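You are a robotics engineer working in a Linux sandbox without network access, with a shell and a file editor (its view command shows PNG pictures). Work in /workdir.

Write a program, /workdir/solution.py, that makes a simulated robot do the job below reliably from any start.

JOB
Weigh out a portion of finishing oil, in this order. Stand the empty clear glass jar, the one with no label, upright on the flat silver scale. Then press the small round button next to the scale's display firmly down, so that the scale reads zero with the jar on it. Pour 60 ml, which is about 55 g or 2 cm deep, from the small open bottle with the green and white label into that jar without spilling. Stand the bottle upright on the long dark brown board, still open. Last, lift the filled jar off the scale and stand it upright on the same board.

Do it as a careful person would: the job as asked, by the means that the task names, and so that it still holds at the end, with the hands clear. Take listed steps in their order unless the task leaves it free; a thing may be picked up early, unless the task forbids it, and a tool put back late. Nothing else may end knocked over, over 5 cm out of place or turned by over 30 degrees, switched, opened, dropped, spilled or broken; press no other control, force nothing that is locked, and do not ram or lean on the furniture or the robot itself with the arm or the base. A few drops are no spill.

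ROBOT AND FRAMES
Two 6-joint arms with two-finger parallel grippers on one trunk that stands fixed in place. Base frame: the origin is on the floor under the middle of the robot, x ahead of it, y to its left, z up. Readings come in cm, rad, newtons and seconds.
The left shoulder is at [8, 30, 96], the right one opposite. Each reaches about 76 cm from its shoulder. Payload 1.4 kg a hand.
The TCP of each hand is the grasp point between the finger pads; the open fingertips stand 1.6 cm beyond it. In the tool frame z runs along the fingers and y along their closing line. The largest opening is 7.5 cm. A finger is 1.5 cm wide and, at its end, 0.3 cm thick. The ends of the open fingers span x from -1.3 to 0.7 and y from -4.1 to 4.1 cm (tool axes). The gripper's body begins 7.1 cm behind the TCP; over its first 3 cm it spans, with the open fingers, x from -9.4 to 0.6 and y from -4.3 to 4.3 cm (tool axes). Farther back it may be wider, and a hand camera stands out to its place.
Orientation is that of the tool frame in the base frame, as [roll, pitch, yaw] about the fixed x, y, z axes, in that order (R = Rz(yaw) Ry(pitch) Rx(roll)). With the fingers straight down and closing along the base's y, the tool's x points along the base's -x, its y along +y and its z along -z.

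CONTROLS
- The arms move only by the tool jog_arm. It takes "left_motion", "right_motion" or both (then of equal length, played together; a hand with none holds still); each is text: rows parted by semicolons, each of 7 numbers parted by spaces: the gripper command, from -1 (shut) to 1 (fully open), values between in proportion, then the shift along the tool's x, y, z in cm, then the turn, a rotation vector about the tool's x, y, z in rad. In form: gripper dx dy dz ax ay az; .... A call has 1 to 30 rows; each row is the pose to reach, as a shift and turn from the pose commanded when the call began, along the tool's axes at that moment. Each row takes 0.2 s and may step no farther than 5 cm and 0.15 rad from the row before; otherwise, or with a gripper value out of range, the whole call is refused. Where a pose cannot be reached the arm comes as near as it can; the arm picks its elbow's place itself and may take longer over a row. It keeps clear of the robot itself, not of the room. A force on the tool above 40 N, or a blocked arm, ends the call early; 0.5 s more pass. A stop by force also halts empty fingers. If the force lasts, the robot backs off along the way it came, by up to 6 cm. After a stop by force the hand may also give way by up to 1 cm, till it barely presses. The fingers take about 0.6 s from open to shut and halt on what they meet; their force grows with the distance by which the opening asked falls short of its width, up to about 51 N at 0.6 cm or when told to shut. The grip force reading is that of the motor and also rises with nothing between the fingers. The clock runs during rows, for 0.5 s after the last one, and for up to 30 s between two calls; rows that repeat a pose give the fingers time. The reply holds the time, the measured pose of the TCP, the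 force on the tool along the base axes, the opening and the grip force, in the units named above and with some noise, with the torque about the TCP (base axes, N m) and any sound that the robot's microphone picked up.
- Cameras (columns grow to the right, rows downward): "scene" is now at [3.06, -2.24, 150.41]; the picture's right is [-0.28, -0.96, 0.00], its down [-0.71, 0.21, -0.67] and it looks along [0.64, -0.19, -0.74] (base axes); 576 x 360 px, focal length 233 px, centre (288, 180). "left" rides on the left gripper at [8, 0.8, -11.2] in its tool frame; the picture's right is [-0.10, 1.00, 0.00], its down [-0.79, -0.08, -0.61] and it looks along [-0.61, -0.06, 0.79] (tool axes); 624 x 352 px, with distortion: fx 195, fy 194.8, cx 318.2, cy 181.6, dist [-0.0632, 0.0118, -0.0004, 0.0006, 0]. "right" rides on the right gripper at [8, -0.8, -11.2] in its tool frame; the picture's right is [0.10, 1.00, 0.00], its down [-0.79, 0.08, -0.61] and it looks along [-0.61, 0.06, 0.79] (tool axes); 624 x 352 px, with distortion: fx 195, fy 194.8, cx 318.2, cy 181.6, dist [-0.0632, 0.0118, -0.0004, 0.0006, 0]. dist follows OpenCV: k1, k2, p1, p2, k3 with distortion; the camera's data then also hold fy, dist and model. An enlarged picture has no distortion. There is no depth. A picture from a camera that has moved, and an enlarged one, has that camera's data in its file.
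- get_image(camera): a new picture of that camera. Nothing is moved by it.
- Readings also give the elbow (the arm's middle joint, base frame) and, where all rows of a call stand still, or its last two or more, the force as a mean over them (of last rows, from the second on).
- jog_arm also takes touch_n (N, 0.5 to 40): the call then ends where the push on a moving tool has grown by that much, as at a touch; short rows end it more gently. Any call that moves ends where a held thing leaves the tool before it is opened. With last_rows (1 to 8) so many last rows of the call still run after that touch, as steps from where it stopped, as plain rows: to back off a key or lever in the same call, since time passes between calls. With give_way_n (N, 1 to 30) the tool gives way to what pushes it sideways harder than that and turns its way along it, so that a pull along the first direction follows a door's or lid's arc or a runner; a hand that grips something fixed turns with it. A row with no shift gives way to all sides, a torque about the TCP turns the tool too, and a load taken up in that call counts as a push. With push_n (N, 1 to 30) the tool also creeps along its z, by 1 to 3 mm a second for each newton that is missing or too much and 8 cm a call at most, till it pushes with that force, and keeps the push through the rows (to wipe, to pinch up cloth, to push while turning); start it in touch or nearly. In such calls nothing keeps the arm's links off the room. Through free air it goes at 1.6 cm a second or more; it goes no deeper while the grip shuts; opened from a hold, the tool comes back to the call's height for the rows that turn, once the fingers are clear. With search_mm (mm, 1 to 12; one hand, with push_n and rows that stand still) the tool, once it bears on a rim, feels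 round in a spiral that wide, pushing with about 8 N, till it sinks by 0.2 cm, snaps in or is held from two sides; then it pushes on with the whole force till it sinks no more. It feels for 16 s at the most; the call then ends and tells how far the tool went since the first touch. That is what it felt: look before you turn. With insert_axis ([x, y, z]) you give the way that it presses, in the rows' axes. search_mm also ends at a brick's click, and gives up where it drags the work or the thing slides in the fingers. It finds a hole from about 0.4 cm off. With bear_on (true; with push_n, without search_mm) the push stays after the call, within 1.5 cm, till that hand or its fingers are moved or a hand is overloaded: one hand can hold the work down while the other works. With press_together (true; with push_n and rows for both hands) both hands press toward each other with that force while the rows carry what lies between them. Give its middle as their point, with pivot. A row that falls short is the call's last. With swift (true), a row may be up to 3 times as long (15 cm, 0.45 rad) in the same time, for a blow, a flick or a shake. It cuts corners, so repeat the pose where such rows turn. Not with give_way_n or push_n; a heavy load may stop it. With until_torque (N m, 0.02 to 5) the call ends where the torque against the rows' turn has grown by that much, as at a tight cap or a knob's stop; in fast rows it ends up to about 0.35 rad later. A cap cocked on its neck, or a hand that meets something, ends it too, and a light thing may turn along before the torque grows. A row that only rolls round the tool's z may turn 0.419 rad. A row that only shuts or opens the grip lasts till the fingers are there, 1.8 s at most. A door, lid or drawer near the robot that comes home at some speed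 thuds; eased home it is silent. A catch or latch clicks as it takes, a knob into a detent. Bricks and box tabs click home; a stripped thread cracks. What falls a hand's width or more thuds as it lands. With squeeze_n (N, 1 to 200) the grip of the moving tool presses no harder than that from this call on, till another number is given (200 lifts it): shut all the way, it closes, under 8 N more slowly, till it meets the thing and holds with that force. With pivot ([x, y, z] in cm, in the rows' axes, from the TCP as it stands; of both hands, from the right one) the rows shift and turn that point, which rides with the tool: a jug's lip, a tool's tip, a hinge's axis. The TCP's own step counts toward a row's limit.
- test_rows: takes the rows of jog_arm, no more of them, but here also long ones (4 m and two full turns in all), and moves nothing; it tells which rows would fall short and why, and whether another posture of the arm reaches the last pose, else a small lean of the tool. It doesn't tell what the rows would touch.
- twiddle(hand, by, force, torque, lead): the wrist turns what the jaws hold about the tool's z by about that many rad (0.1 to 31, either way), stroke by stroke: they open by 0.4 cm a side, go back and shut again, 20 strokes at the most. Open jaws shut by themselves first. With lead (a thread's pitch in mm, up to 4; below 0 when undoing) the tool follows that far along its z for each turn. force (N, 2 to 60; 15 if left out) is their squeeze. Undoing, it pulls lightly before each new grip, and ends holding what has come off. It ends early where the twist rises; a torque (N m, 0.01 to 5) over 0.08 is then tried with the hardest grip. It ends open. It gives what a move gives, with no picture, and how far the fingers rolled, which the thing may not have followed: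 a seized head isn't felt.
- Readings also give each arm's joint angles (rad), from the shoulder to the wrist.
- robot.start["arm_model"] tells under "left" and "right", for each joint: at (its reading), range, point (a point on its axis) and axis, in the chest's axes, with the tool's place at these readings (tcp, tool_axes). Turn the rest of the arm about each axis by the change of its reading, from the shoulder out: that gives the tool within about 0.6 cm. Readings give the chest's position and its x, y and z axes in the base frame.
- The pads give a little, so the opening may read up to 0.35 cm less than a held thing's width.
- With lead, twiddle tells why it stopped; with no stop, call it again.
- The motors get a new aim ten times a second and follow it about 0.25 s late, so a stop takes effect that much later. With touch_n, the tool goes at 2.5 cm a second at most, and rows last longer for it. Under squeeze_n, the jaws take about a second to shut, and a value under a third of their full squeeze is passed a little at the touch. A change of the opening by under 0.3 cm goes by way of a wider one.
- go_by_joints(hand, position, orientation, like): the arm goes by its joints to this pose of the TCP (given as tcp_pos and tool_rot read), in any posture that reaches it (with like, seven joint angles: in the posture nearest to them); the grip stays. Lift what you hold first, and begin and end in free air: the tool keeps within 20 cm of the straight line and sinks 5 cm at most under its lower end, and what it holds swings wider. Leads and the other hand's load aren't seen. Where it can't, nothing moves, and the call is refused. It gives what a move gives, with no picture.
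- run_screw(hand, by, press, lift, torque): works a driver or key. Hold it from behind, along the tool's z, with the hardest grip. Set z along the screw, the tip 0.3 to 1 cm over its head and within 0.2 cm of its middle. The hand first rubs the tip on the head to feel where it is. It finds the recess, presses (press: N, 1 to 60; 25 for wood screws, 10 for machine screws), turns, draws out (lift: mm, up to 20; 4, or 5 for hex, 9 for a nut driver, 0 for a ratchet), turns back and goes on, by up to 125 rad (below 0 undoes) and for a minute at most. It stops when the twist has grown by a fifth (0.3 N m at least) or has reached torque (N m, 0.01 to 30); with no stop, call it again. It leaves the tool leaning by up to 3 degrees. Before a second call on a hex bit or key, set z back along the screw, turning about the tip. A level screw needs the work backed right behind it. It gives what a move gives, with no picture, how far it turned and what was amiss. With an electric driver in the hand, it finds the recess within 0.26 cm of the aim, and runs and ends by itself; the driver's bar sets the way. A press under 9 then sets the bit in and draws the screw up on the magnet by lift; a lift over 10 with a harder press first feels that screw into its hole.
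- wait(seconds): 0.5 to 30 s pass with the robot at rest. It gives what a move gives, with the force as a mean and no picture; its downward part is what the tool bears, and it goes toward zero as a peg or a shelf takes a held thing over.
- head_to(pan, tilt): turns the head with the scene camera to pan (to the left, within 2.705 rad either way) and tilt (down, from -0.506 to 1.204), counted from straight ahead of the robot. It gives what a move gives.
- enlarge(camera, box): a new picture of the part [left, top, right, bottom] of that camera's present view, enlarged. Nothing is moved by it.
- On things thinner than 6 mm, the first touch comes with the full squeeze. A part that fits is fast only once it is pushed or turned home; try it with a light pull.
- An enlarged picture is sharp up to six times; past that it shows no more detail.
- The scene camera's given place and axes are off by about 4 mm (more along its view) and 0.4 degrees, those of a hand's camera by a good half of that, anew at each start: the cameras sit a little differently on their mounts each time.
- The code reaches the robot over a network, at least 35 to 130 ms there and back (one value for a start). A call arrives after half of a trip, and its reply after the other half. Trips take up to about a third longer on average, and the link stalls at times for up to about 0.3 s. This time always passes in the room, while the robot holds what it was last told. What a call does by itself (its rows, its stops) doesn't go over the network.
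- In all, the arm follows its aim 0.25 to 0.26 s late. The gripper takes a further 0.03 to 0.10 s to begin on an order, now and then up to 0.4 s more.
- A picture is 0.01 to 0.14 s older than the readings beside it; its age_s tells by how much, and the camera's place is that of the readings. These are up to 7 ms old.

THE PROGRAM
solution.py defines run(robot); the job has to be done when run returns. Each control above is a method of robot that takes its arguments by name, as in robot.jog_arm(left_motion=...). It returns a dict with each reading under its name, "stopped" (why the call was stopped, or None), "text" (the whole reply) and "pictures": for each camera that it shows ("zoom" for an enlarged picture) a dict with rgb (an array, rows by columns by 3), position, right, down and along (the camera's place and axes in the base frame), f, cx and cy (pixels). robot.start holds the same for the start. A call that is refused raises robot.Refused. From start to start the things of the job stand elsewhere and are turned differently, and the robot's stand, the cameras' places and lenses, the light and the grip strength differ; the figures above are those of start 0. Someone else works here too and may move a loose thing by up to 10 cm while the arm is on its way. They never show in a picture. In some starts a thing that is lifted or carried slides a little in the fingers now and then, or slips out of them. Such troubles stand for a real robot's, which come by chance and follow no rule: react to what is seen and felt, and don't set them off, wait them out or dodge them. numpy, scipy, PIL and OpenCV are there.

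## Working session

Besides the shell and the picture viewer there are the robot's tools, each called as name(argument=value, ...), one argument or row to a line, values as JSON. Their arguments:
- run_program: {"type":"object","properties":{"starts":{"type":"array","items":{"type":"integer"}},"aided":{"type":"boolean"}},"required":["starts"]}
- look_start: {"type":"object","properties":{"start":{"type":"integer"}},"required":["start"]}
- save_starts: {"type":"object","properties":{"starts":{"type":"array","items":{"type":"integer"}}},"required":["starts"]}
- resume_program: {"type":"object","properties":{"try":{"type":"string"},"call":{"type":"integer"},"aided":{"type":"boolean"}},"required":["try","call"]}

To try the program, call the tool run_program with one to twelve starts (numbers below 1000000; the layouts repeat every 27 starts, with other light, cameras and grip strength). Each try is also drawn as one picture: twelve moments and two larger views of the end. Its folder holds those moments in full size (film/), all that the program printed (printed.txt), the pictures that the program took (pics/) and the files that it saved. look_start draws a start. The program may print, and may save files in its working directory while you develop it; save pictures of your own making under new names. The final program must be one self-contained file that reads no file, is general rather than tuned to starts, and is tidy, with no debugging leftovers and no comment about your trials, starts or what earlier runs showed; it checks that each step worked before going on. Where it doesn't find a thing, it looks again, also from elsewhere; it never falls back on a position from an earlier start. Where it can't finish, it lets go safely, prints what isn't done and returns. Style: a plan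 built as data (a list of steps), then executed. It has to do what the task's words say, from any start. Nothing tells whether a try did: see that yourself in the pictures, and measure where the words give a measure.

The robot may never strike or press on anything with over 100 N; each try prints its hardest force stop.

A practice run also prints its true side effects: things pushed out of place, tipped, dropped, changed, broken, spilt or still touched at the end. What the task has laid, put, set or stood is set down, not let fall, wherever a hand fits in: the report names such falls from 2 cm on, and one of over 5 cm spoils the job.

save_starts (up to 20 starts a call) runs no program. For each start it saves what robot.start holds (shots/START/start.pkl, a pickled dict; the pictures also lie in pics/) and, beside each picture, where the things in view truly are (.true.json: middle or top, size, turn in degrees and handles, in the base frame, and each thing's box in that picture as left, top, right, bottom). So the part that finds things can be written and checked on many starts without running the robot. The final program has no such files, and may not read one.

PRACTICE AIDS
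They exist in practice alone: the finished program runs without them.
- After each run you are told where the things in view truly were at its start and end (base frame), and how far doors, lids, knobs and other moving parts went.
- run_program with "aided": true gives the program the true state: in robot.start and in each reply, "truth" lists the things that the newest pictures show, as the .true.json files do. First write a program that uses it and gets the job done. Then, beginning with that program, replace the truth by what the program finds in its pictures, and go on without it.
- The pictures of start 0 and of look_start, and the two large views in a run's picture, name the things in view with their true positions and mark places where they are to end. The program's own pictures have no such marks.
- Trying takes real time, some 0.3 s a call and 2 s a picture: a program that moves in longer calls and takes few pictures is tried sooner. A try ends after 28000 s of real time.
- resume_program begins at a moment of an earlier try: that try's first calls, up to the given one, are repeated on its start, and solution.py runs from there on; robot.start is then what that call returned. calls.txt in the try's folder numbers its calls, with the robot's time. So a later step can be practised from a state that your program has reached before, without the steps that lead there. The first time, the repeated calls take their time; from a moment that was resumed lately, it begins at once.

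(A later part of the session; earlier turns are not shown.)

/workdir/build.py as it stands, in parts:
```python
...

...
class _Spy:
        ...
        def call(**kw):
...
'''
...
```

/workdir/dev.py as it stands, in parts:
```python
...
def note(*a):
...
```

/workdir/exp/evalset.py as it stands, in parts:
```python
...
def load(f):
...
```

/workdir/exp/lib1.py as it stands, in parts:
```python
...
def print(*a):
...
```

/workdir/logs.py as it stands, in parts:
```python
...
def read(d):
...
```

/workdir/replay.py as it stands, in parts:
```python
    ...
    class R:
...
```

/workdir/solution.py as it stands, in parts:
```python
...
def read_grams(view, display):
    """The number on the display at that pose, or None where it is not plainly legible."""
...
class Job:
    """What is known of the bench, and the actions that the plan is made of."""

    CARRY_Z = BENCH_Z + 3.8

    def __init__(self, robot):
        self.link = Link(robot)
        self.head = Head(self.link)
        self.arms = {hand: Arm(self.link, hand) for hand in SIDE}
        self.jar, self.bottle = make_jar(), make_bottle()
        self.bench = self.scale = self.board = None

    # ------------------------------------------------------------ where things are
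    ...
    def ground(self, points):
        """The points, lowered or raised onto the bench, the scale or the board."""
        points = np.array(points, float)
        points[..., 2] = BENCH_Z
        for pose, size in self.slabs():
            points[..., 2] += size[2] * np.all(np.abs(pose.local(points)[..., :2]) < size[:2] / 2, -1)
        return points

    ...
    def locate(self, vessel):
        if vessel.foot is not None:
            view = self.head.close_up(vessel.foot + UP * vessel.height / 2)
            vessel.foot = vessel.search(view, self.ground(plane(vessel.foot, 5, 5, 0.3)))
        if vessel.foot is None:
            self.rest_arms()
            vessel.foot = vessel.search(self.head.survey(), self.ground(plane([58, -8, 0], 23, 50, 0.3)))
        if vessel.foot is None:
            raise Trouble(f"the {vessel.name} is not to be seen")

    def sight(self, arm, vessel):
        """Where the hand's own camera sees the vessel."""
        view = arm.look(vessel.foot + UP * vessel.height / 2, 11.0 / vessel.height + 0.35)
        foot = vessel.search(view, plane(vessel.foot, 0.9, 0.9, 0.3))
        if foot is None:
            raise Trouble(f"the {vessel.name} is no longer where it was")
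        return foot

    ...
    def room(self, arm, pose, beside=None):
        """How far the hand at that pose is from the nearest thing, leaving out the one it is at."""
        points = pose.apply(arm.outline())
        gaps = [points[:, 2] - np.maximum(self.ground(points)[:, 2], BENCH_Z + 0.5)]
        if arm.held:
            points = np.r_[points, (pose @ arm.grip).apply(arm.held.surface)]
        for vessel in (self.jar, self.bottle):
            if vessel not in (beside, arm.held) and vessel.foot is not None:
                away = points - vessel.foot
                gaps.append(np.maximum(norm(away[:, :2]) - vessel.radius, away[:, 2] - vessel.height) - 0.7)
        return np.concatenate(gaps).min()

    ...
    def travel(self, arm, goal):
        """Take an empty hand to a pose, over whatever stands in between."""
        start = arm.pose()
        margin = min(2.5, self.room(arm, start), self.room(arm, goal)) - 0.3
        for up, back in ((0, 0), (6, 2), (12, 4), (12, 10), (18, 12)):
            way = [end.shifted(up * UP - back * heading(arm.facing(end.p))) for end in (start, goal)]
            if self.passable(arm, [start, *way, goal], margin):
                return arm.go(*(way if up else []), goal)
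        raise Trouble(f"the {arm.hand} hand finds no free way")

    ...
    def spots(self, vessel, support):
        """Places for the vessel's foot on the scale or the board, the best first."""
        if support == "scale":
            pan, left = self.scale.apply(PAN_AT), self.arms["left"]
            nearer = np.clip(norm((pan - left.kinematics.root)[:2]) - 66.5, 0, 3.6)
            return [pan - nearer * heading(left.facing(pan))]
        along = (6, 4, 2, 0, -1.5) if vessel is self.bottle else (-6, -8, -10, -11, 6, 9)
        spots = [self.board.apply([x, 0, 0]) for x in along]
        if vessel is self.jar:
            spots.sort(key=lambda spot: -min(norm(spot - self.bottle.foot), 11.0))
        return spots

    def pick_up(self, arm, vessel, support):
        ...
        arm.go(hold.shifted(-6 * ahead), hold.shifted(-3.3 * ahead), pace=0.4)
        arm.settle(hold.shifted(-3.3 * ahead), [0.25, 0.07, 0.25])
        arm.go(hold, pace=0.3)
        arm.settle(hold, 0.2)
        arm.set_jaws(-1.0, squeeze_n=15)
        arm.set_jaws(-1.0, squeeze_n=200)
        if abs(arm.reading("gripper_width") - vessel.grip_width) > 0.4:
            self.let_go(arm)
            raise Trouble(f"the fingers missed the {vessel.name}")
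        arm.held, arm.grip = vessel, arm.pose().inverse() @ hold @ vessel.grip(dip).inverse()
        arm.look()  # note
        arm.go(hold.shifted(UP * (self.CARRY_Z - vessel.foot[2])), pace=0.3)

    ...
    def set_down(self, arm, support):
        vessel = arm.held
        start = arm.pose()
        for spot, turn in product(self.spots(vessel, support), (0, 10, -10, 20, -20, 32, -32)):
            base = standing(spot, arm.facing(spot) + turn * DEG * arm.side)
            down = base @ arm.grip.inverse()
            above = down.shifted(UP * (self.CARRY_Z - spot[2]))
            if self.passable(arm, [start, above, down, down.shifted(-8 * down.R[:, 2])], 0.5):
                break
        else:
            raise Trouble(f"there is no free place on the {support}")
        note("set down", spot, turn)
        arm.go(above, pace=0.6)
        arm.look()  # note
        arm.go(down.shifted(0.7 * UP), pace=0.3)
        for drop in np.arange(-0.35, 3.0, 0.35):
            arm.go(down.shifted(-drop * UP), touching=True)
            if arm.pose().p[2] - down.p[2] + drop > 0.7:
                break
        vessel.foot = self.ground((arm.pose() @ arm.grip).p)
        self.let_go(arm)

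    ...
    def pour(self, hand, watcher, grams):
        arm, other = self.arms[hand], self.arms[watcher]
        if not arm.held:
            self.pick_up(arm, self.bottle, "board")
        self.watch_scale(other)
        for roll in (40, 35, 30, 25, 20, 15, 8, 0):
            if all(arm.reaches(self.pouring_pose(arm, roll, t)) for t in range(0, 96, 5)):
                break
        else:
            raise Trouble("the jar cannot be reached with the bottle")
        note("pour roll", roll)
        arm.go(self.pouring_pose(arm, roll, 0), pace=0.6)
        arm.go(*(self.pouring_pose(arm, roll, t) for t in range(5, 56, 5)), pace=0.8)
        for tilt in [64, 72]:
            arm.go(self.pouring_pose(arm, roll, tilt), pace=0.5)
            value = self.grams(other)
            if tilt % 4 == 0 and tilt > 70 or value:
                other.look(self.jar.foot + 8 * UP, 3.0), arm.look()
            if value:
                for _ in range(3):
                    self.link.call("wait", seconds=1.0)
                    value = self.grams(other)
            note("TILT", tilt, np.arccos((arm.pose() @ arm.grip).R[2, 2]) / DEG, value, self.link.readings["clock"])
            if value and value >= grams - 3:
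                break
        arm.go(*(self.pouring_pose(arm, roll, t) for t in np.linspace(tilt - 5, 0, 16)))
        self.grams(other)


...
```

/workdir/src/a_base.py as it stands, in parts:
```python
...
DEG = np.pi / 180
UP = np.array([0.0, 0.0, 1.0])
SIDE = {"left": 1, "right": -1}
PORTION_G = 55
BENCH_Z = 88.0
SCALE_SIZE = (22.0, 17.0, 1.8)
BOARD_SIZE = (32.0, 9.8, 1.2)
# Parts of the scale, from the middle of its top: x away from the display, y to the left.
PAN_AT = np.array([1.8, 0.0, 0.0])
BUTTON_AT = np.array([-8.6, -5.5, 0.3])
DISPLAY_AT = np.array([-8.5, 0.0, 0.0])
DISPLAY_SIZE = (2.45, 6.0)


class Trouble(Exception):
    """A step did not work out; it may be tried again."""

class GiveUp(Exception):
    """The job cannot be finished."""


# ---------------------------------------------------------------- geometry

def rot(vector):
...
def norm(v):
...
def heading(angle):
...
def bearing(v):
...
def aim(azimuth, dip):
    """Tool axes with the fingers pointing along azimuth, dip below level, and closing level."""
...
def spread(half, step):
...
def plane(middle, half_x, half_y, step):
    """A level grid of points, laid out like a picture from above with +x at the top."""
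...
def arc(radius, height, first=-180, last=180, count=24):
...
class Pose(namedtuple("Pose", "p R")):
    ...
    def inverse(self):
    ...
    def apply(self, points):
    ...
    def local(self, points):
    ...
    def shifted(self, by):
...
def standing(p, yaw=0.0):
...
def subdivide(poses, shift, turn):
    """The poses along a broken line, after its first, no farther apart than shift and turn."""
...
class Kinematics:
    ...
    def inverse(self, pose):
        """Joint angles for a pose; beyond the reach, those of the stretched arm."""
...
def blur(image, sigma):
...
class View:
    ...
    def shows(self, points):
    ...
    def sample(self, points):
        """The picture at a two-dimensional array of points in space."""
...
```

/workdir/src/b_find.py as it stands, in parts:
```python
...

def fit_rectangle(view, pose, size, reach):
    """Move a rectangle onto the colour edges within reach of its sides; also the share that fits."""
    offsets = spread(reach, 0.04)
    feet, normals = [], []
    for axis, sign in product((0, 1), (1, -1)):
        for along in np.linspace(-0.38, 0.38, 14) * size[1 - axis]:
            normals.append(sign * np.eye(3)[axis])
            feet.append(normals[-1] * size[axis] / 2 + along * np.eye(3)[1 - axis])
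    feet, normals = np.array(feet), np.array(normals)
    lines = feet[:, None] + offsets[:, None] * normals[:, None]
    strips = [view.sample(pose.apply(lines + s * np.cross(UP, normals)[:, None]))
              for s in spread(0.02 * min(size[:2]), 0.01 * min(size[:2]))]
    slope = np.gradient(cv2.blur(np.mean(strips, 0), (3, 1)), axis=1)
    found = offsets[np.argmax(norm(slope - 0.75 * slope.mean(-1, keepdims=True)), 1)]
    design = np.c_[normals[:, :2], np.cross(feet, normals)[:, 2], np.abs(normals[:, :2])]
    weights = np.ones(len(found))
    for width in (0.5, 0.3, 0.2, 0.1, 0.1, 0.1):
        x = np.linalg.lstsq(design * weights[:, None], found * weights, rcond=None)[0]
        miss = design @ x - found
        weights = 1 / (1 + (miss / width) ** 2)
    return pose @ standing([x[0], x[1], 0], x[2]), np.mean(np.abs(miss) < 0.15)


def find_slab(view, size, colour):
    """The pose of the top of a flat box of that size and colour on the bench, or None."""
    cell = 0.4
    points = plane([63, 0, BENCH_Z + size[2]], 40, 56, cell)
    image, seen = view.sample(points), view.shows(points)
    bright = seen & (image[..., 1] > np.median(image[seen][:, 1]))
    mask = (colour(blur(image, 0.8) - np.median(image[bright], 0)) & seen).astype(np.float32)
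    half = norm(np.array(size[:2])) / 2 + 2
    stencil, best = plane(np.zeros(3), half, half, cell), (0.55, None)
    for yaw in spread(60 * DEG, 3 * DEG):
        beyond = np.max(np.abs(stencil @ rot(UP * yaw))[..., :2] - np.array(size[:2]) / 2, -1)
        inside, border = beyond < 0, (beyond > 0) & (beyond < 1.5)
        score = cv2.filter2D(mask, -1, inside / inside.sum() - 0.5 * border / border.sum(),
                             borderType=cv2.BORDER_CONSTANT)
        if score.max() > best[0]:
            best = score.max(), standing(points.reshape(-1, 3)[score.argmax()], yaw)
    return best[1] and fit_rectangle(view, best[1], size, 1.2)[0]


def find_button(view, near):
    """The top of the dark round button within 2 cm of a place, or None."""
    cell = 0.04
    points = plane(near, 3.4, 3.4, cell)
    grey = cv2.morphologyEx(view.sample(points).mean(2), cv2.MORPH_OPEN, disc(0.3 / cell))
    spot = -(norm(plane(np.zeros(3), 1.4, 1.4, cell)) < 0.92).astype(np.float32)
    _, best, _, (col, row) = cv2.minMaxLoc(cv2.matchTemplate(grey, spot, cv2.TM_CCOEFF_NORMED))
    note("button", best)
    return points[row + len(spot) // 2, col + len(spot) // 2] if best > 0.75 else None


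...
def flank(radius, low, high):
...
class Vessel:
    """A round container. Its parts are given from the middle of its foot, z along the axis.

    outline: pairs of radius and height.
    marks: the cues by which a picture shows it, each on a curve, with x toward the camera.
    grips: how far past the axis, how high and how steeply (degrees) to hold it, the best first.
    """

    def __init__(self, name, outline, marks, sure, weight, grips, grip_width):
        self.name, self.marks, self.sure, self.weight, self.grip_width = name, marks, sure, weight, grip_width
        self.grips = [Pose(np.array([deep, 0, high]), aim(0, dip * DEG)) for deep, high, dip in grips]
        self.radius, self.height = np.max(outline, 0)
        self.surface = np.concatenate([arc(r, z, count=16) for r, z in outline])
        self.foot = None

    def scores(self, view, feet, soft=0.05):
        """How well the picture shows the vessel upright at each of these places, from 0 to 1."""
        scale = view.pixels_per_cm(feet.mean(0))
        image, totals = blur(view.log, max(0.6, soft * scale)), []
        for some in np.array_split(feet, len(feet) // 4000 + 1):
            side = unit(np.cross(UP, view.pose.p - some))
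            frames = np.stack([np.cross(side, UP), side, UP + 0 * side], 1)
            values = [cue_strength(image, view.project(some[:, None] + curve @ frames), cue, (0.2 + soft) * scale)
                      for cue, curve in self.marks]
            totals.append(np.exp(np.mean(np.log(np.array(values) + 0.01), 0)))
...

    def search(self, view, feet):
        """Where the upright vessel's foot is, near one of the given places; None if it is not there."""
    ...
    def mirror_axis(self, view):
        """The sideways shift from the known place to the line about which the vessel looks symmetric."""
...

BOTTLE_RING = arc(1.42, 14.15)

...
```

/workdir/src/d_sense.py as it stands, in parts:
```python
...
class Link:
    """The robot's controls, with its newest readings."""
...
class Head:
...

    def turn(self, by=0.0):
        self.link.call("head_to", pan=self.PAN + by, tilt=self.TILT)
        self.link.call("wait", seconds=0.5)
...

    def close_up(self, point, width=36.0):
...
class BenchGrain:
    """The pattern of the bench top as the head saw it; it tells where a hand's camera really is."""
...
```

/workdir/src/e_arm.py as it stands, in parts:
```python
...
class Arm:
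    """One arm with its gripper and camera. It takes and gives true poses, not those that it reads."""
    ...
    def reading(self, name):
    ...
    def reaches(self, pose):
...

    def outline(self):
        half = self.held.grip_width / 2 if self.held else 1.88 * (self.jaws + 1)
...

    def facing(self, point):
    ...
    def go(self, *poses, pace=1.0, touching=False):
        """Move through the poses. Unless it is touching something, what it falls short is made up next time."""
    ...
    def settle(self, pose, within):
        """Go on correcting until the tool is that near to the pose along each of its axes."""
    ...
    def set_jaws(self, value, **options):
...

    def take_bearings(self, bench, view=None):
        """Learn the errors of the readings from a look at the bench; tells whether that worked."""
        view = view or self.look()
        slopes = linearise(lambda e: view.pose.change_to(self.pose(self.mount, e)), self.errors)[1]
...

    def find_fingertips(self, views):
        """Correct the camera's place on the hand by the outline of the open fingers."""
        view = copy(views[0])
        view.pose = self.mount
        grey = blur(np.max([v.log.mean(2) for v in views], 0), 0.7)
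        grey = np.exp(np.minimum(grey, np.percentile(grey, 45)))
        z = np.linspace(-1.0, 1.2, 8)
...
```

View /workdir/tmp/m.png

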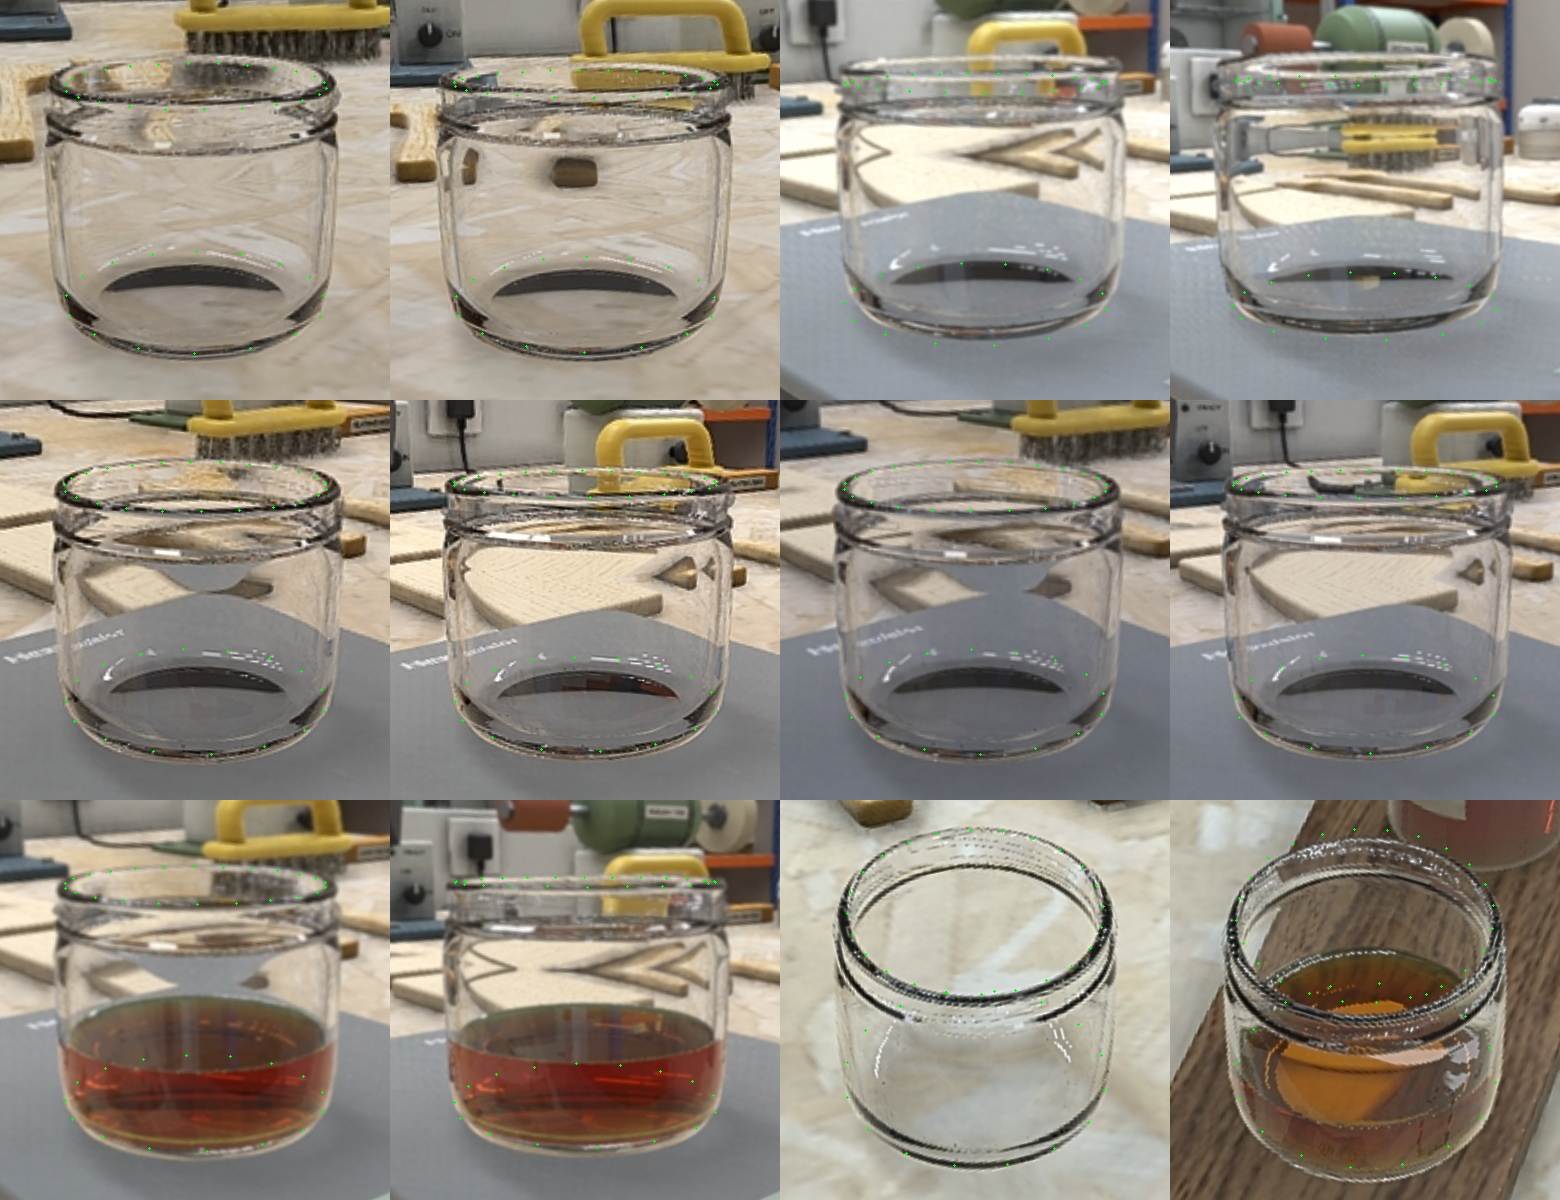

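```bash
cd /workdir && cp -r src tmp/src_old && python3 - <<'E'
import re
a=open('src/a_base.py').read()
a=a.replace('''SCALE_SIZE = (22.0, 17.0, 1.8)
BOARD_SIZE = (32.0, 9.8, 1.2)
''','''SCALE_SIZE = (22.0, 17.0, 1.8)
PAN_SIZE = (14.0, 14.6)
BOARD_SIZE = (32.0, 9.8, 1.2)
''').replace('''DISPLAY_SIZE = (2.45, 6.0)
''','').replace('''class GiveUp(Exception):
    """The job cannot be finished."""


''','')
open('src/a_base.py','w').write(a)

b=open('src/b_find.py').read()
i=b.index('def find_slab'); j=b.index('def find_button')
b=b[:i]+'''class Slab:
    """A flat box on the bench; its pose is that of the middle of its top.

    area_at, area_size: the part of the top that things are to stand on.
    """

    def __init__(self, name, size, colour, area_at, area_size):
        self.name, self.size, self.colour = name, np.array(size), colour
        self.area_at, self.area_size = area_at, np.array(area_size)
        self.pose = None

    def find(self, view):
        """Take its pose from a picture, unless the known one fits as well; tells whether it is to be seen."""
        cell = 0.4
        points = plane([63, 0, BENCH_Z + self.size[2]], 40, 56, cell)
        image, seen = view.sample(points), view.shows(points)
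        bright = seen & (image[..., 1] >= np.median(image[seen][:, 1]))
        mask = (self.colour(blur(image, 0.8) - np.median(image[bright], 0)) & seen).astype(np.float32)
        half = norm(self.size[:2]) / 2 + 2
        stencil, yaws, scores = plane(np.zeros(3), half, half, cell), spread(60 * DEG, 3 * DEG), []
        for yaw in yaws:
            beyond = np.max(np.abs(stencil @ rot(UP * yaw))[..., :2] - self.size[:2] / 2, -1)
            inside, border = beyond < 0, (beyond > 0) & (beyond < 1.5)
            scores.append(cv2.filter2D(mask, -1, inside / inside.sum() - 0.5 * border / border.sum(),
                                       borderType=cv2.BORDER_CONSTANT))
        scores = np.array(scores)
        note("slab", self.name, scores.max(), self.pose and scores[:, norm(points - self.pose.p) < 0.8].max(initial=0))
        if scores.max() < 0.55:
            return False
        if not self.pose or scores[:, norm(points - self.pose.p) < 0.8].max(initial=0) < scores.max() - 0.06:
            turn, row, col = np.unravel_index(scores.argmax(), scores.shape)
            self.pose = fit_rectangle(view, standing(points[row, col], yaws[turn]), self.size)
            note("slab at", self.name, self.pose.p, bearing(self.pose.R[:, 0]) / DEG)
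        return True

    def covers(self, points):
        return np.all(np.abs(self.pose.local(points)[..., :2]) < self.size[:2] / 2, -1)

    def bears(self, vessel):
        off = (self.pose.local(vessel.foot) - self.area_at)[:2]
        return bool(np.all(np.abs(off) < self.area_size / 2 - 0.75 * vessel.radius))


'''+b[j:]
b=b.replace('''def fit_rectangle(view, pose, size, reach):
    """Move a rectangle onto the colour edges within reach of its sides; also the share that fits."""
    offsets = spread(reach, 0.04)''','''def fit_rectangle(view, pose, size):
    """Move a rectangle onto the colour edges near its sides."""
    offsets = spread(1.2, 0.04)''').replace('''x[2]), np.mean(np.abs(miss) < 0.15)''','x[2])')
i=b.index('    grips: how far past'); j=b.index('    def scores')
b=b[:i]+'''    grips: how far past the axis, how high and how steeply (degrees) to hold it, the best first.
    lookouts: likewise, the poses from which the hand looks at it on the way there.
    """

    def __init__(self, name, outline, marks, sure, weight, grips, lookouts, grip_width):
        self.name, self.marks, self.sure, self.weight, self.grip_width = name, marks, sure, weight, grip_width
        self.grips, self.lookouts = ([Pose(np.array([deep, 0, high]), aim(0, dip * DEG)) for deep, high, dip in poses]
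                                     for poses in (grips, lookouts))
        self.radius, self.height = np.max(outline, 0)
        self.surface = np.concatenate([arc(r, z, count=16) for r, z in outline])
        self.foot = None

'''+b[j:]
i=b.index('BOTTLE_RING =')
b=b[:i]+'''JAR_NECK = [("line", arc(3.3, 6.3, -110, 0, 12)), ("line", arc(3.3, 6.3, 0, 110, 12)),
            ("line", arc(3.45, 5.3, -90, 90, 16)), ("line", arc(3.2, 5.3, 110, 250, 12))]
EMPTY_JAR = [*JAR_NECK, ("line", arc(3.5, 0.5, -75, 75, 16))]
FILLED_JAR = [*JAR_NECK, ("oil", arc(3.4, 1.7, -70, 70, 12)),
              ("edge", flank(3.68, 1.0, 2.2)), ("edge", flank(-3.68, 1.0, 2.2))]


def make_jar():
    outline = [(3.4, 0.0), (3.7, 1.0), (3.7, 3.0), (3.7, 4.7), (3.55, 6.4)]
    grips = [(-0.3, 5.95, dip) for dip in (35, 30, 26, 23, 20)]
    return Vessel("jar", outline, EMPTY_JAR, sure=0.2, weight=1.35, grips=grips,
                  lookouts=[(-9.5, 11.0, 40), (-6.0, 8.7, 34)], grip_width=7.05)


def make_bottle():
    marks = [*(("line", part) for part in np.split(arc(1.42, 14.15), 3)),
             ("oil", np.r_[arc(2.5, 1.0, -70, 70, 7), arc(2.5, 1.6, -70, 70, 7)]),
             ("edge", flank(2.8, 1.5, 9.0)), ("edge", flank(-2.8, 1.5, 9.0))]
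    outline = [(2.8, z) for z in (0, 2.5, 5, 7.5, 9, 10.3)]
    outline += [(2.45, 11.5), (1.9, 12.7), (1.55, 14.0), (1.2, 15.0), (1.2, 15.8)]
    grips = [(0.5, 7.9, 20), (0.5, 7.9, 27), (0.2, 8.6, 14), (-0.2, 9.3, 9)]
    return Vessel("bottle", outline, marks, sure=0.33, weight=2.0, grips=grips,
                  lookouts=[(-9.0, 12.5, 20), (-5.5, 8.6, 20)], grip_width=5.4)


'''
open('src/b_find.py','w').write(b)

d=open('src/d_sense.py').read()
d=d.replace('''    def turn(self, by=0.0):
        self.link.call("head_to", pan=self.PAN + by, tilt=self.TILT)''','''    def turn_to_bench(self):
        self.link.call("head_to", pan=self.PAN, tilt=self.TILT)''')
open('src/d_sense.py','w').write(d)
E
cat > src/f_job.py <<'E'
# ---------------------------------------------------------------- the job

class Job:
    """What is known of the bench, and the actions that the plan is made of.

    Each action does only what is still undone, and raises Trouble unless it sees that it worked.
    """

    CARRY_Z = BENCH_Z + 3.8
    WORK_AREA = plane([58, -8, 0], 23, 50, 0.3)
    TURNS = np.array([0, 10, -10, 20, -20, 32, -32]) * DEG

    def __init__(self, robot):
        self.link = Link(robot)
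        self.head = Head(self.link)
        self.left, self.right = self.arms = [Arm(self.link, hand) for hand in SIDE]
        self.jar, self.bottle = self.vessels = [make_jar(), make_bottle()]
        self.scale, self.board = self.slabs = [Slab("scale", SCALE_SIZE, scale_colour, PAN_AT, PAN_SIZE),
                                               Slab("board", BOARD_SIZE, board_colour, 0, BOARD_SIZE[:2])]
        self.bench, self.poured = None, 0

    # ------------------------------------------------------------ where things are

    def ground(self, points):
        """The points, lowered or raised onto the bench, the scale or the board."""
        points = np.array(points, float)
        points[..., 2] = BENCH_Z + sum(slab.size[2] * slab.covers(points) for slab in self.slabs if slab.pose)
        return points

    def look_over_bench(self):
        self.head.turn_to_bench()
        survey = self.head.survey()
        self.bench = BenchGrain(survey)
        for slab in self.slabs:
            slab.find(survey)
        for vessel in self.vessels:
            vessel.foot = vessel.search(survey, self.ground(self.WORK_AREA))

    def wide_views(self):
        """Looks over the whole bench: from the head with the hands out of the way, then from each free hand."""
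        self.rest_arms()
        yield self.head.survey()
        for arm in self.arms:
            if not arm.held:
                self.travel(arm, Pose(np.array([46.0, 14 * arm.side, 113]), aim(-15 * DEG * arm.side, 62 * DEG)))
                views = [arm.look(np.array([58, y, BENCH_Z]), 2.0) for y in (-28, -5, 18)] + [arm.look()]
                self.travel(arm, arm.rest)
                yield from views

    def locate_slab(self, slab):
        if not (slab.pose and slab.find(self.head.close_up(slab.pose.p, 80)) or any(map(slab.find, self.wide_views()))):
            raise Trouble(f"the {slab.name} is not to be seen")

    def glance_at(self, vessel):
        """Where the head sees the vessel close to its known place, or None."""
        if vessel.foot is None:
            return None
        view = self.head.close_up(vessel.foot + UP * vessel.height / 2)
        return vessel.search(view, self.ground(plane(vessel.foot, 5, 5, 0.3)))

    def locate(self, vessel):
        foot, views = self.glance_at(vessel), self.wide_views()
        while foot is None:
            view = next(views, None)
            if not view:
                raise Trouble(f"the {vessel.name} is not to be seen")
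            foot = vessel.search(view, self.ground(self.WORK_AREA))
        vessel.foot = foot

    def find_things(self):
        for slab in self.slabs:
            self.locate_slab(slab)
        for vessel in self.vessels:
            self.locate(vessel)

    def sight(self, arm, vessel):
        """Where the hand's own camera sees the vessel; failing that, the head has to see it unmoved."""
        middle = vessel.foot + UP * vessel.height / 2
        view = arm.look(middle, np.clip(norm(middle - arm.pose(arm.mount).p) / (vessel.height + 3), 1.0, 3.0))
        foot = vessel.search(view, plane(vessel.foot, 0.9, 0.9, 0.3))
        vessel.mirror_axis(view)  # note
        note("seen", foot is not None and (foot - vessel.foot) @ rot(UP * bearing(vessel.foot - view.pose.p)))
        if foot is None:
            foot = self.glance_at(vessel)
            if foot is None or norm(foot - vessel.foot) > 0.5:
                raise Trouble(f"the {vessel.name} is no longer where it was")
        return foot

    # ------------------------------------------------------------ getting about

    def room(self, arm, pose, beside=None):
        """How far the hand at that pose is from the nearest thing, leaving out the one it is at."""
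        points = pose.apply(arm.outline())
        gaps = [points[:, 2] - np.maximum(self.ground(points)[:, 2], BENCH_Z + 0.3)]
        if arm.held:
            points = np.r_[points, (pose @ arm.grip).apply(arm.held.surface)]
        for vessel in self.vessels:
            if vessel not in (beside, arm.held) and vessel.foot is not None:
                away = points - vessel.foot
                gaps.append(np.maximum(norm(away[:, :2]) - vessel.radius, away[:, 2] - vessel.height) - 0.7)
        return np.concatenate(gaps).min()

    def passable(self, arm, poses, margin, beside=None):
        return all(arm.reaches(pose) and self.room(arm, pose, beside) > margin
                   for pose in subdivide(poses, 1.5, 0.1))

    def way_to(self, arm, goal):
        """Poses that lead past what stands in between: over it when empty, low and round it with a load."""
        start = arm.pose()
        margin = min(2.5, self.room(arm, start), self.room(arm, goal)) - 0.3
        if arm.held:
            margin, detours = min(margin, 0.8), ((0, 0), (0, 6), (0, 12), (0, 18), (0, 24))
        else:
            detours = ((0, 0), (6, 2), (12, 4), (12, 10), (18, 12))
        for up, back in detours:
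            way = [end.shifted(up * UP - back * heading(arm.facing(end.p))) for end in (start, goal) if back]
            if self.passable(arm, [start, *way, goal], margin):
                return [*way, goal]
        return None

    def travel(self, arm, goal):
        way = self.way_to(arm, goal)
        if not way:
            raise Trouble(f"the {arm.hand} hand finds no free way")
        arm.go(*way, pace=0.6 if arm.held else 1.0)

    def raise_arms(self):
        for arm in self.arms:
            arm.go(arm.pose().shifted([-3, 0, 9]), arm.rest)

    def rest_arms(self):
        for arm in self.arms:
            if not arm.held and norm(arm.pose().p - arm.rest.p) > 4:
                self.travel(arm, arm.rest)

    def check_hands(self):
        """Let each hand look at the bench from a few sides, to learn where it really is."""
        for arm in self.arms:
            good = 0
            for x, y, z, azimuth, dip in ((50, 46, 104, 10, 55), (64, 40, 104, 25, 35),
                                          (58, 42, 104, 0, 40), (60, -4, 111, -32, 38)):
                self.travel(arm, Pose(np.array([x, y * arm.side, z], float), aim(azimuth * DEG * arm.side, dip * DEG)))
                if not good:
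                    arm.find_fingertips()
                good += arm.take_bearings(self.bench)
            self.travel(arm, arm.rest)
            if good < 2:
                raise Trouble(f"the {arm.hand} hand's camera cannot make out the bench")

    def recover(self):
        """Put back what is held, and take the hands clear."""
        for arm in self.arms:
            arm.look()  # note
            pose = arm.pose()
            if arm.held and arm.fits(arm.held):
                below = self.ground(plane((pose @ arm.grip).p, 12, 12, 3).reshape(-1, 3))
                self.set_down(arm, [arm.held.foot, *sorted(below, key=lambda spot: norm(spot - pose.p))])
            elif arm.held:
                self.head.close_up(pose.p)  # note
                self.let_go(arm)
            elif self.room(arm, pose) < 2:
                arm.go(pose.shifted(-9 * pose.R[:, 2]), pace=0.5)
        self.rest_arms()

    # ------------------------------------------------------------ picking up and setting down

    def stances(self, arm, foot):
        """Frames at the foot of a vessel, with x along each way from which the hand might come."""
        return [standing(foot, arm.facing(foot) + turn * arm.side) for turn in self.TURNS]

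    def approach(self, arm, vessel, foot, grip):
        """A stance in which the hand gets to and from that grip on the vessel standing at foot, or None."""
        for stance in self.stances(arm, foot):
            hold = stance @ grip
            if self.passable(arm, [hold.shifted(3 * UP), hold, hold.shifted(-7 * stance.R[:, 0])], 0.7, vessel):
                return stance
        return None

    def spots(self, vessel, slab):
        """Places for the vessel's foot on the scale or the board, the best first."""
        if slab is self.scale:
            pan = slab.pose.apply(PAN_AT)
            nearer = np.clip(norm((pan - self.left.kinematics.root)[:2]) - 67.0, 0, 3.6)
            return [pan - nearer * heading(self.left.facing(pan))]
        if vessel is self.bottle:
            other, along = self.jar, (6, 4, 2, 0, -1.5, -5, -9, 11)
        else:
            other, along = self.bottle, (-6, -8, -10, -11, 0, 3, 6, 9)
        return sorted((slab.pose.apply([x, 0, 0]) for x in along), key=lambda spot: -min(norm(spot - other.foot), 11))

    def grip_for(self, vessel, slab):
        """An arm and a grip with which the vessel can be taken from its place to the slab, or None."""
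        arms = sorted(self.arms, key=lambda arm: norm(vessel.foot - arm.kinematics.root))
        for arm, grip in product(arms if slab is self.scale else self.arms, vessel.grips):
            if (self.approach(arm, vessel, vessel.foot, grip)
                    and any(self.approach(arm, vessel, spot, grip) for spot in self.spots(vessel, slab))):
                return arm, grip
        return None

    def pick_up(self, arm, vessel, grip):
        stance = self.approach(arm, vessel, vessel.foot, grip)
        ahead, across = stance.R.T[:2]
        note("pick", arm.hand, vessel.name, vessel.foot, "dip", -np.arcsin(grip.R[2, 2]) / DEG, "turn", (bearing(ahead) - arm.facing(vessel.foot)) / DEG)
        far, near = (stance @ lookout for lookout in vessel.lookouts)
        arm.jaws = 1.0
        self.travel(arm, far)
        arm.take_bearings(self.bench)
        seen = [self.sight(arm, vessel)]
        arm.go(near, pace=0.5)
        seen.append(self.sight(arm, vessel))
        stance = stance.shifted(across * (across @ (seen[0] - vessel.foot)))
        hold = stance @ grip
        arm.go(hold.shifted(-5.5 * ahead), hold.shifted(-3.3 * ahead), pace=0.4)
        arm.settle(hold.shifted(-3.3 * ahead), [0.25, 0.07, 0.25])
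        arm.go(hold, pace=0.3)
        arm.settle(hold, 0.2)
        arm.look()  # note
        arm.set_jaws(-1.0, squeeze_n=15)
        arm.set_jaws(-1.0, squeeze_n=200)
        arm.held, arm.grip = vessel, arm.pose().inverse() @ stance
        if not arm.fits(vessel):
            raise Trouble(f"the fingers missed the {vessel.name}")
        arm.look()  # note
        arm.go(hold.shifted(UP * (self.CARRY_Z - vessel.foot[2])), pace=0.3)

    def let_go(self, arm):
        arm.held.foot = self.ground((arm.pose() @ arm.grip).p)
        arm.set_jaws(1.0)
        arm.held = None
        pose = arm.pose()
        arm.go(pose.shifted(-4 * pose.R[:, 2]), pose.shifted(2 * UP - 9 * pose.R[:, 2]), pace=0.4)

    def set_down(self, arm, spots):
        """Stand the held vessel on the first free and level one of the spots, lowering it till it bears."""
        level = (spot for spot in spots if np.ptp(self.ground(spot + arm.held.surface)[:, 2]) == 0)
        for stance in (stance for spot in level for stance in self.stances(arm, spot)):
            down = stance @ arm.grip.inverse()
            above = down.shifted(UP * (self.CARRY_Z - stance.p[2]))
            if self.passable(arm, [above, down, down.shifted(-8 * down.R[:, 2])], 0.4) and self.way_to(arm, above):
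                break
        else:
            raise Trouble(f"there is no free place for the {arm.held.name}")
        note("set down", stance.p, (bearing(stance.R[:, 0]) - arm.facing(stance.p)) / DEG)
        self.travel(arm, above)
        arm.look()  # note
        arm.go(down.shifted(0.7 * UP), pace=0.3)
        for drop in np.arange(-0.35, 3.0, 0.35):
            arm.go(down.shifted(-drop * UP), touching=True)
            if arm.pose().p[2] - down.p[2] + drop > 0.7:
                break
        arm.look()  # note
        self.let_go(arm)

    def stand_on(self, thing, support):
        vessel, slab = getattr(self, thing), getattr(self, support)
        self.rest_arms()
        self.find_things()
        if self.placed(vessel, slab):
            return
        if vessel is self.jar and slab is self.board and not self.grip_for(vessel, slab):
            self.stand_on("jar", "scale")
        choice = self.grip_for(vessel, slab)
        if not choice:
            raise Trouble(f"no hand can take the {thing} to the {support}")
        self.pick_up(choice[0], vessel, choice[1])
        self.put_on(choice[0], slab)

    def put_on(self, arm, slab):
        vessel = arm.held
        slab.find(self.head.close_up(slab.pose.p, 80))
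        self.set_down(arm, self.spots(vessel, slab))
        self.rest_arms()
        meant = vessel.foot  # note
        self.locate(vessel)
        note("stands", vessel.foot, vessel.foot - meant)
        if not self.placed(vessel, slab):
            raise Trouble(f"the {vessel.name} does not stand well on the {slab.name}")

    def placed(self, vessel, slab):
        """Whether the vessel stands on the slab; on the scale, also within reach of the pouring hand."""
        return slab.bears(vessel) and (slab is self.board or any(
            self.left.reaches(self.stances(self.left, vessel.foot)[0] @ grip) for grip in vessel.grips))

    # ------------------------------------------------------------ the scale

    def watch_scale(self):
        """Bring the right hand to where its camera sees the display and the jar."""
        aside = min(self.scale.pose.local(self.jar.foot)[1], 0) - 15
        self.travel(self.right, self.scale.pose @ Pose(np.array([-4.0, aside, 9.0]), aim(20 * DEG, 58 * DEG)))

    def grams(self, least=0, most=999):
        """What the scale shows, as the right hand or else the head reads it; a reading out of bounds is not believed."""
        display = self.scale.pose @ standing(DISPLAY_AT)
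        for look in (lambda: self.right.look(display.p, 3.0), lambda: self.head.close_up(display.p)) * 2:
            value = read_grams(look(), display)
            note("grams", value, self.link.readings["clock"])
            if value is not None and least <= value <= most:
                return value
        raise Trouble("the scale does not show what it should")

    def zero_scale(self):
        if self.poured:
            return
        arm, button = self.right, self.scale.pose.apply(BUTTON_AT)
        tip = standing([0.2, 0, 1.6]).inverse()
        for stance in self.stances(arm, button):
            touch = stance @ Pose(np.zeros(3), aim(0, 60 * DEG)) @ tip
            if self.passable(arm, [touch.shifted(7 * UP), touch.shifted(UP)], 0.7):
                break
        else:
            raise Trouble("the button cannot be reached")
        arm.jaws = -1.0
        self.travel(arm, touch.shifted(7 * UP))
        arm.take_bearings(self.bench)
        seen = find_button(arm.look(button, 2.0), button)
        note("button", seen, button)
        if seen is not None:
            touch = touch.shifted(seen - button)
        arm.go(touch.shifted(1.2 * UP), pace=0.5)
        arm.settle(touch.shifted(1.2 * UP), 0.15)
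        self.sight(arm, self.jar)
        for depth in (0, 0.6, 1.2, 1.8):
            arm.go(touch.shifted(-depth * UP), touching=True)
        arm.go(touch.shifted(5 * UP), pace=0.5)
        self.watch_scale()
        self.sight(arm, self.jar)
        self.grams(most=0)

    # ------------------------------------------------------------ pouring

    def pouring_pose(self, roll, tilt):
        """The left hand's pose with the bottle tipped by tilt (degrees) to the right, its lip low over the jar.

        roll (degrees) raises the wrist round the bottle's axis, which keeps the fingers off the jar.
        """
        level = rot(UP * (self.left.facing(self.jar.foot) + 4 * DEG))
        tipped = level @ rot([tilt * DEG, 0, 0])
        tilts = (0, 30, 55, 75, 95)
        lip = self.jar.foot + level @ [np.interp(tilt, tilts, (-4, -3, -0.7, 0, 0)),
                                       np.interp(tilt, tilts, (11, 5.5, 1.3, 0.7, 0.5)), self.jar.height + 2.2]
        roll = np.interp(tilt, (15, 70), (0, roll)) * DEG
        bottle = Pose(lip - tipped @ [0, -1.2, self.bottle.height], tipped @ rot(-UP * roll))
        hand = bottle @ self.left.grip.inverse()
        points = np.r_[bottle.apply(self.bottle.surface), hand.apply(self.left.outline())] - self.jar.foot
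        floor = np.interp(norm(points[:, :2]), (4.7, 7.0), (self.jar.height + 1.3, 2.2))
        return hand.shifted(UP * max(0, np.max(floor - points[:, 2])))

    def pour(self, portion):
        """Tip the bottle by small steps while the scale is watched, the more slowly the less is missing."""
        arm = self.left
        if self.poured > portion - 4:
            return
        self.watch_scale()
        self.locate(self.bottle)
        grip = next((g for g in self.bottle.grips if self.approach(arm, self.bottle, self.bottle.foot, g)), None)
        if not grip:
            raise Trouble("the bottle cannot be reached")
        self.pick_up(arm, self.bottle, grip)
        for roll in (40, 35, 30, 25, 20, 15, 8, 0):
            if all(arm.reaches(self.pouring_pose(roll, t)) for t in range(0, 96, 5)):
                break
        else:
            raise Trouble("the jar cannot be reached with the bottle")
        note("pour roll", roll)
        self.sight(self.right, self.jar)
        self.travel(arm, self.pouring_pose(roll, 0))
        self.sight(self.right, self.jar)
        try:
            arm.go(*(self.pouring_pose(roll, t) for t in range(5, 66, 5)), pace=0.8)
            self.sight(self.right, self.jar)
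            self.dose(roll, 65, portion)
        finally:
            tilt = np.arccos(min((arm.pose() @ arm.grip).R[2, 2], 1)) / DEG
            arm.go(*(self.pouring_pose(roll, t) for t in np.linspace(tilt, 0, 16)[1:]))
        self.poured = self.grams(self.poured - 2, self.poured + 30)
        note("POURED", self.poured)
        if self.poured <= portion - 4:
            raise Trouble("too little oil has run out")
        self.jar.marks = FILLED_JAR
        self.jar.weight += self.poured / 100
        self.bottle.weight -= self.poured / 100

    def dose(self, roll, tilt, portion):
        times, weights = [], []
        for _ in range(120):
            self.poured = self.grams(self.poured - 2, self.poured + 30)
            times.append(self.link.readings["clock"])
            weights.append(self.poured)
            flow = (self.poured - np.interp(times[-1] - 2.0, times, weights)) / 2.0
            note("TILT", tilt, np.arccos((self.left.pose() @ self.left.grip).R[2, 2]) / DEG, self.poured, "flow", flow, times[-1])
            if self.poured + 1.0 * flow >= portion - 1:
                return
            if self.poured > 20 and weights[-2] <= 20: self.right.look(self.jar.foot + 8 * UP, 2.0), self.left.look(), self.head.close_up(self.jar.foot + 8 * UP)  # note
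            wanted = np.clip((portion - self.poured) / 4, 1.2, 4)
            step = min(0.5 * (wanted - flow), 1.5 if tilt > 76 else 3.0)
            if step < 0.2:
                self.link.call("wait", seconds=0.6)
            elif tilt < 100:
                tilt += step
                self.left.go(self.pouring_pose(roll, tilt), pace=0.6)
            else:
                break
        raise Trouble("no more oil runs out")

    def put_bottle_down(self):
        if self.left.held:
            self.put_on(self.left, self.board)
        else:
            self.stand_on("bottle", "board")


E
cat > src/z_plan.py <<'E'
# ---------------------------------------------------------------- the plan

# After trouble in a step, the plan is taken up again `back` steps earlier.
Step = namedtuple("Step", "what action arguments back", defaults=((), 0))

PLAN = [
    Step("raise the hands", Job.raise_arms),
    Step("look over the bench", Job.look_over_bench),
    Step("check where the hands are", Job.check_hands, back=1),
    Step("stand the empty jar on the scale", Job.stand_on, ("jar", "scale")),
    Step("zero the scale", Job.zero_scale, back=1),
    Step("pour the oil into the jar", Job.pour, (PORTION_G,), back=2),
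    Step("stand the bottle on the board", Job.put_bottle_down),
    Step("stand the filled jar on the board", Job.stand_on, ("jar", "board"), back=1),
    Step("see that the bottle still stands on the board", Job.stand_on, ("bottle", "board")),
]
TRIES = 5


def run(robot):
    job, at, troubles = Job(robot), 0, [0] * len(PLAN)
    while at < len(PLAN):
        step = PLAN[at]
        note("STEP", step.what)
        try:
            step.action(job, *step.arguments)
            at += 1
        except Trouble as trouble:
            note("TROUBLE", trouble)
            troubles[at] += 1
            for _ in range(3):
                try:
                    job.recover()
                    break
                except Trouble as more:
                    note("TROUBLE in recovery", more)
            if troubles[at] == TRIES:
                print(f"Stopped, as {trouble}. Not done: " + "; ".join(rest.what for rest in PLAN[at:]) + ".")
                return
            at -= step.back
    print(f"Done, with {job.poured} g of oil in the jar.")
E
python3 - <<'E'
e=open('/workdir/src/e_arm.py').read()
e=e.replace('''    def find_fingertips(self, views):
        """Correct the camera's place on the hand by the outline of the open fingers."""
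        view = copy(views[0])
        view.pose = self.mount
        grey = blur(np.max([v.log.mean(2) for v in views], 0), 0.7)
''','''    def find_fingertips(self):
        """Correct the camera's place on the hand by the outline of the open fingers."""
        view = self.look()
        view.pose = self.mount
        grey = blur(np.maximum(view.log.mean(2), self.whole.log.mean(2)), 0.7)
''').replace('''    def take_bearings(self, bench, view=None):''','''    def take_bearings(self, bench):''').replace('view = view or self.look()','view = self.look()').replace('''    def outline(self):''','''    def fits(self, vessel):
        """Whether the fingers stand as far apart as they do on that vessel."""
        return abs(self.reading("gripper_width") - vessel.grip_width) < 0.4

    def outline(self):''')
open('/workdir/src/e_arm.py','w').write(e)
E
python3 build.py && python3 -c "
import ast;ast.parse(open('/workdir/solution.py').read())"; python3 - <<'E'
exec(open('/workdir/dev.py').read())
L=read('010_start0')
print({k:(v if k not in('pictures','truth','text') else '..') for k,v in L[215].items()})
print(L[215]['text'][:600])
print([ (n,L[n]['name'],L[n]['kw'].get('camera')) for n in range(100,108)])
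E
```

```text
{'stopped': None, 'text': '..', '5.54 times; it has an f, cx and cy of its own': '', 'truth': '..', 'pictures': '..', 'name': 'enlarge', 'kw': {'camera': 'scene', 'box': [243, 131, 346, 196]}}
5.54 times; it has an f, cx and cy of its own
[(100, 'enlarge', 'right'), (101, 'jog_arm', None), (102, 'enlarge', 'right'), (103, 'enlarge', 'right'), (104, 'get_image', 'left'), (105, 'enlarge', 'scene'), (106, 'jog_arm', None), (107, 'enlarge', 'right')]
```

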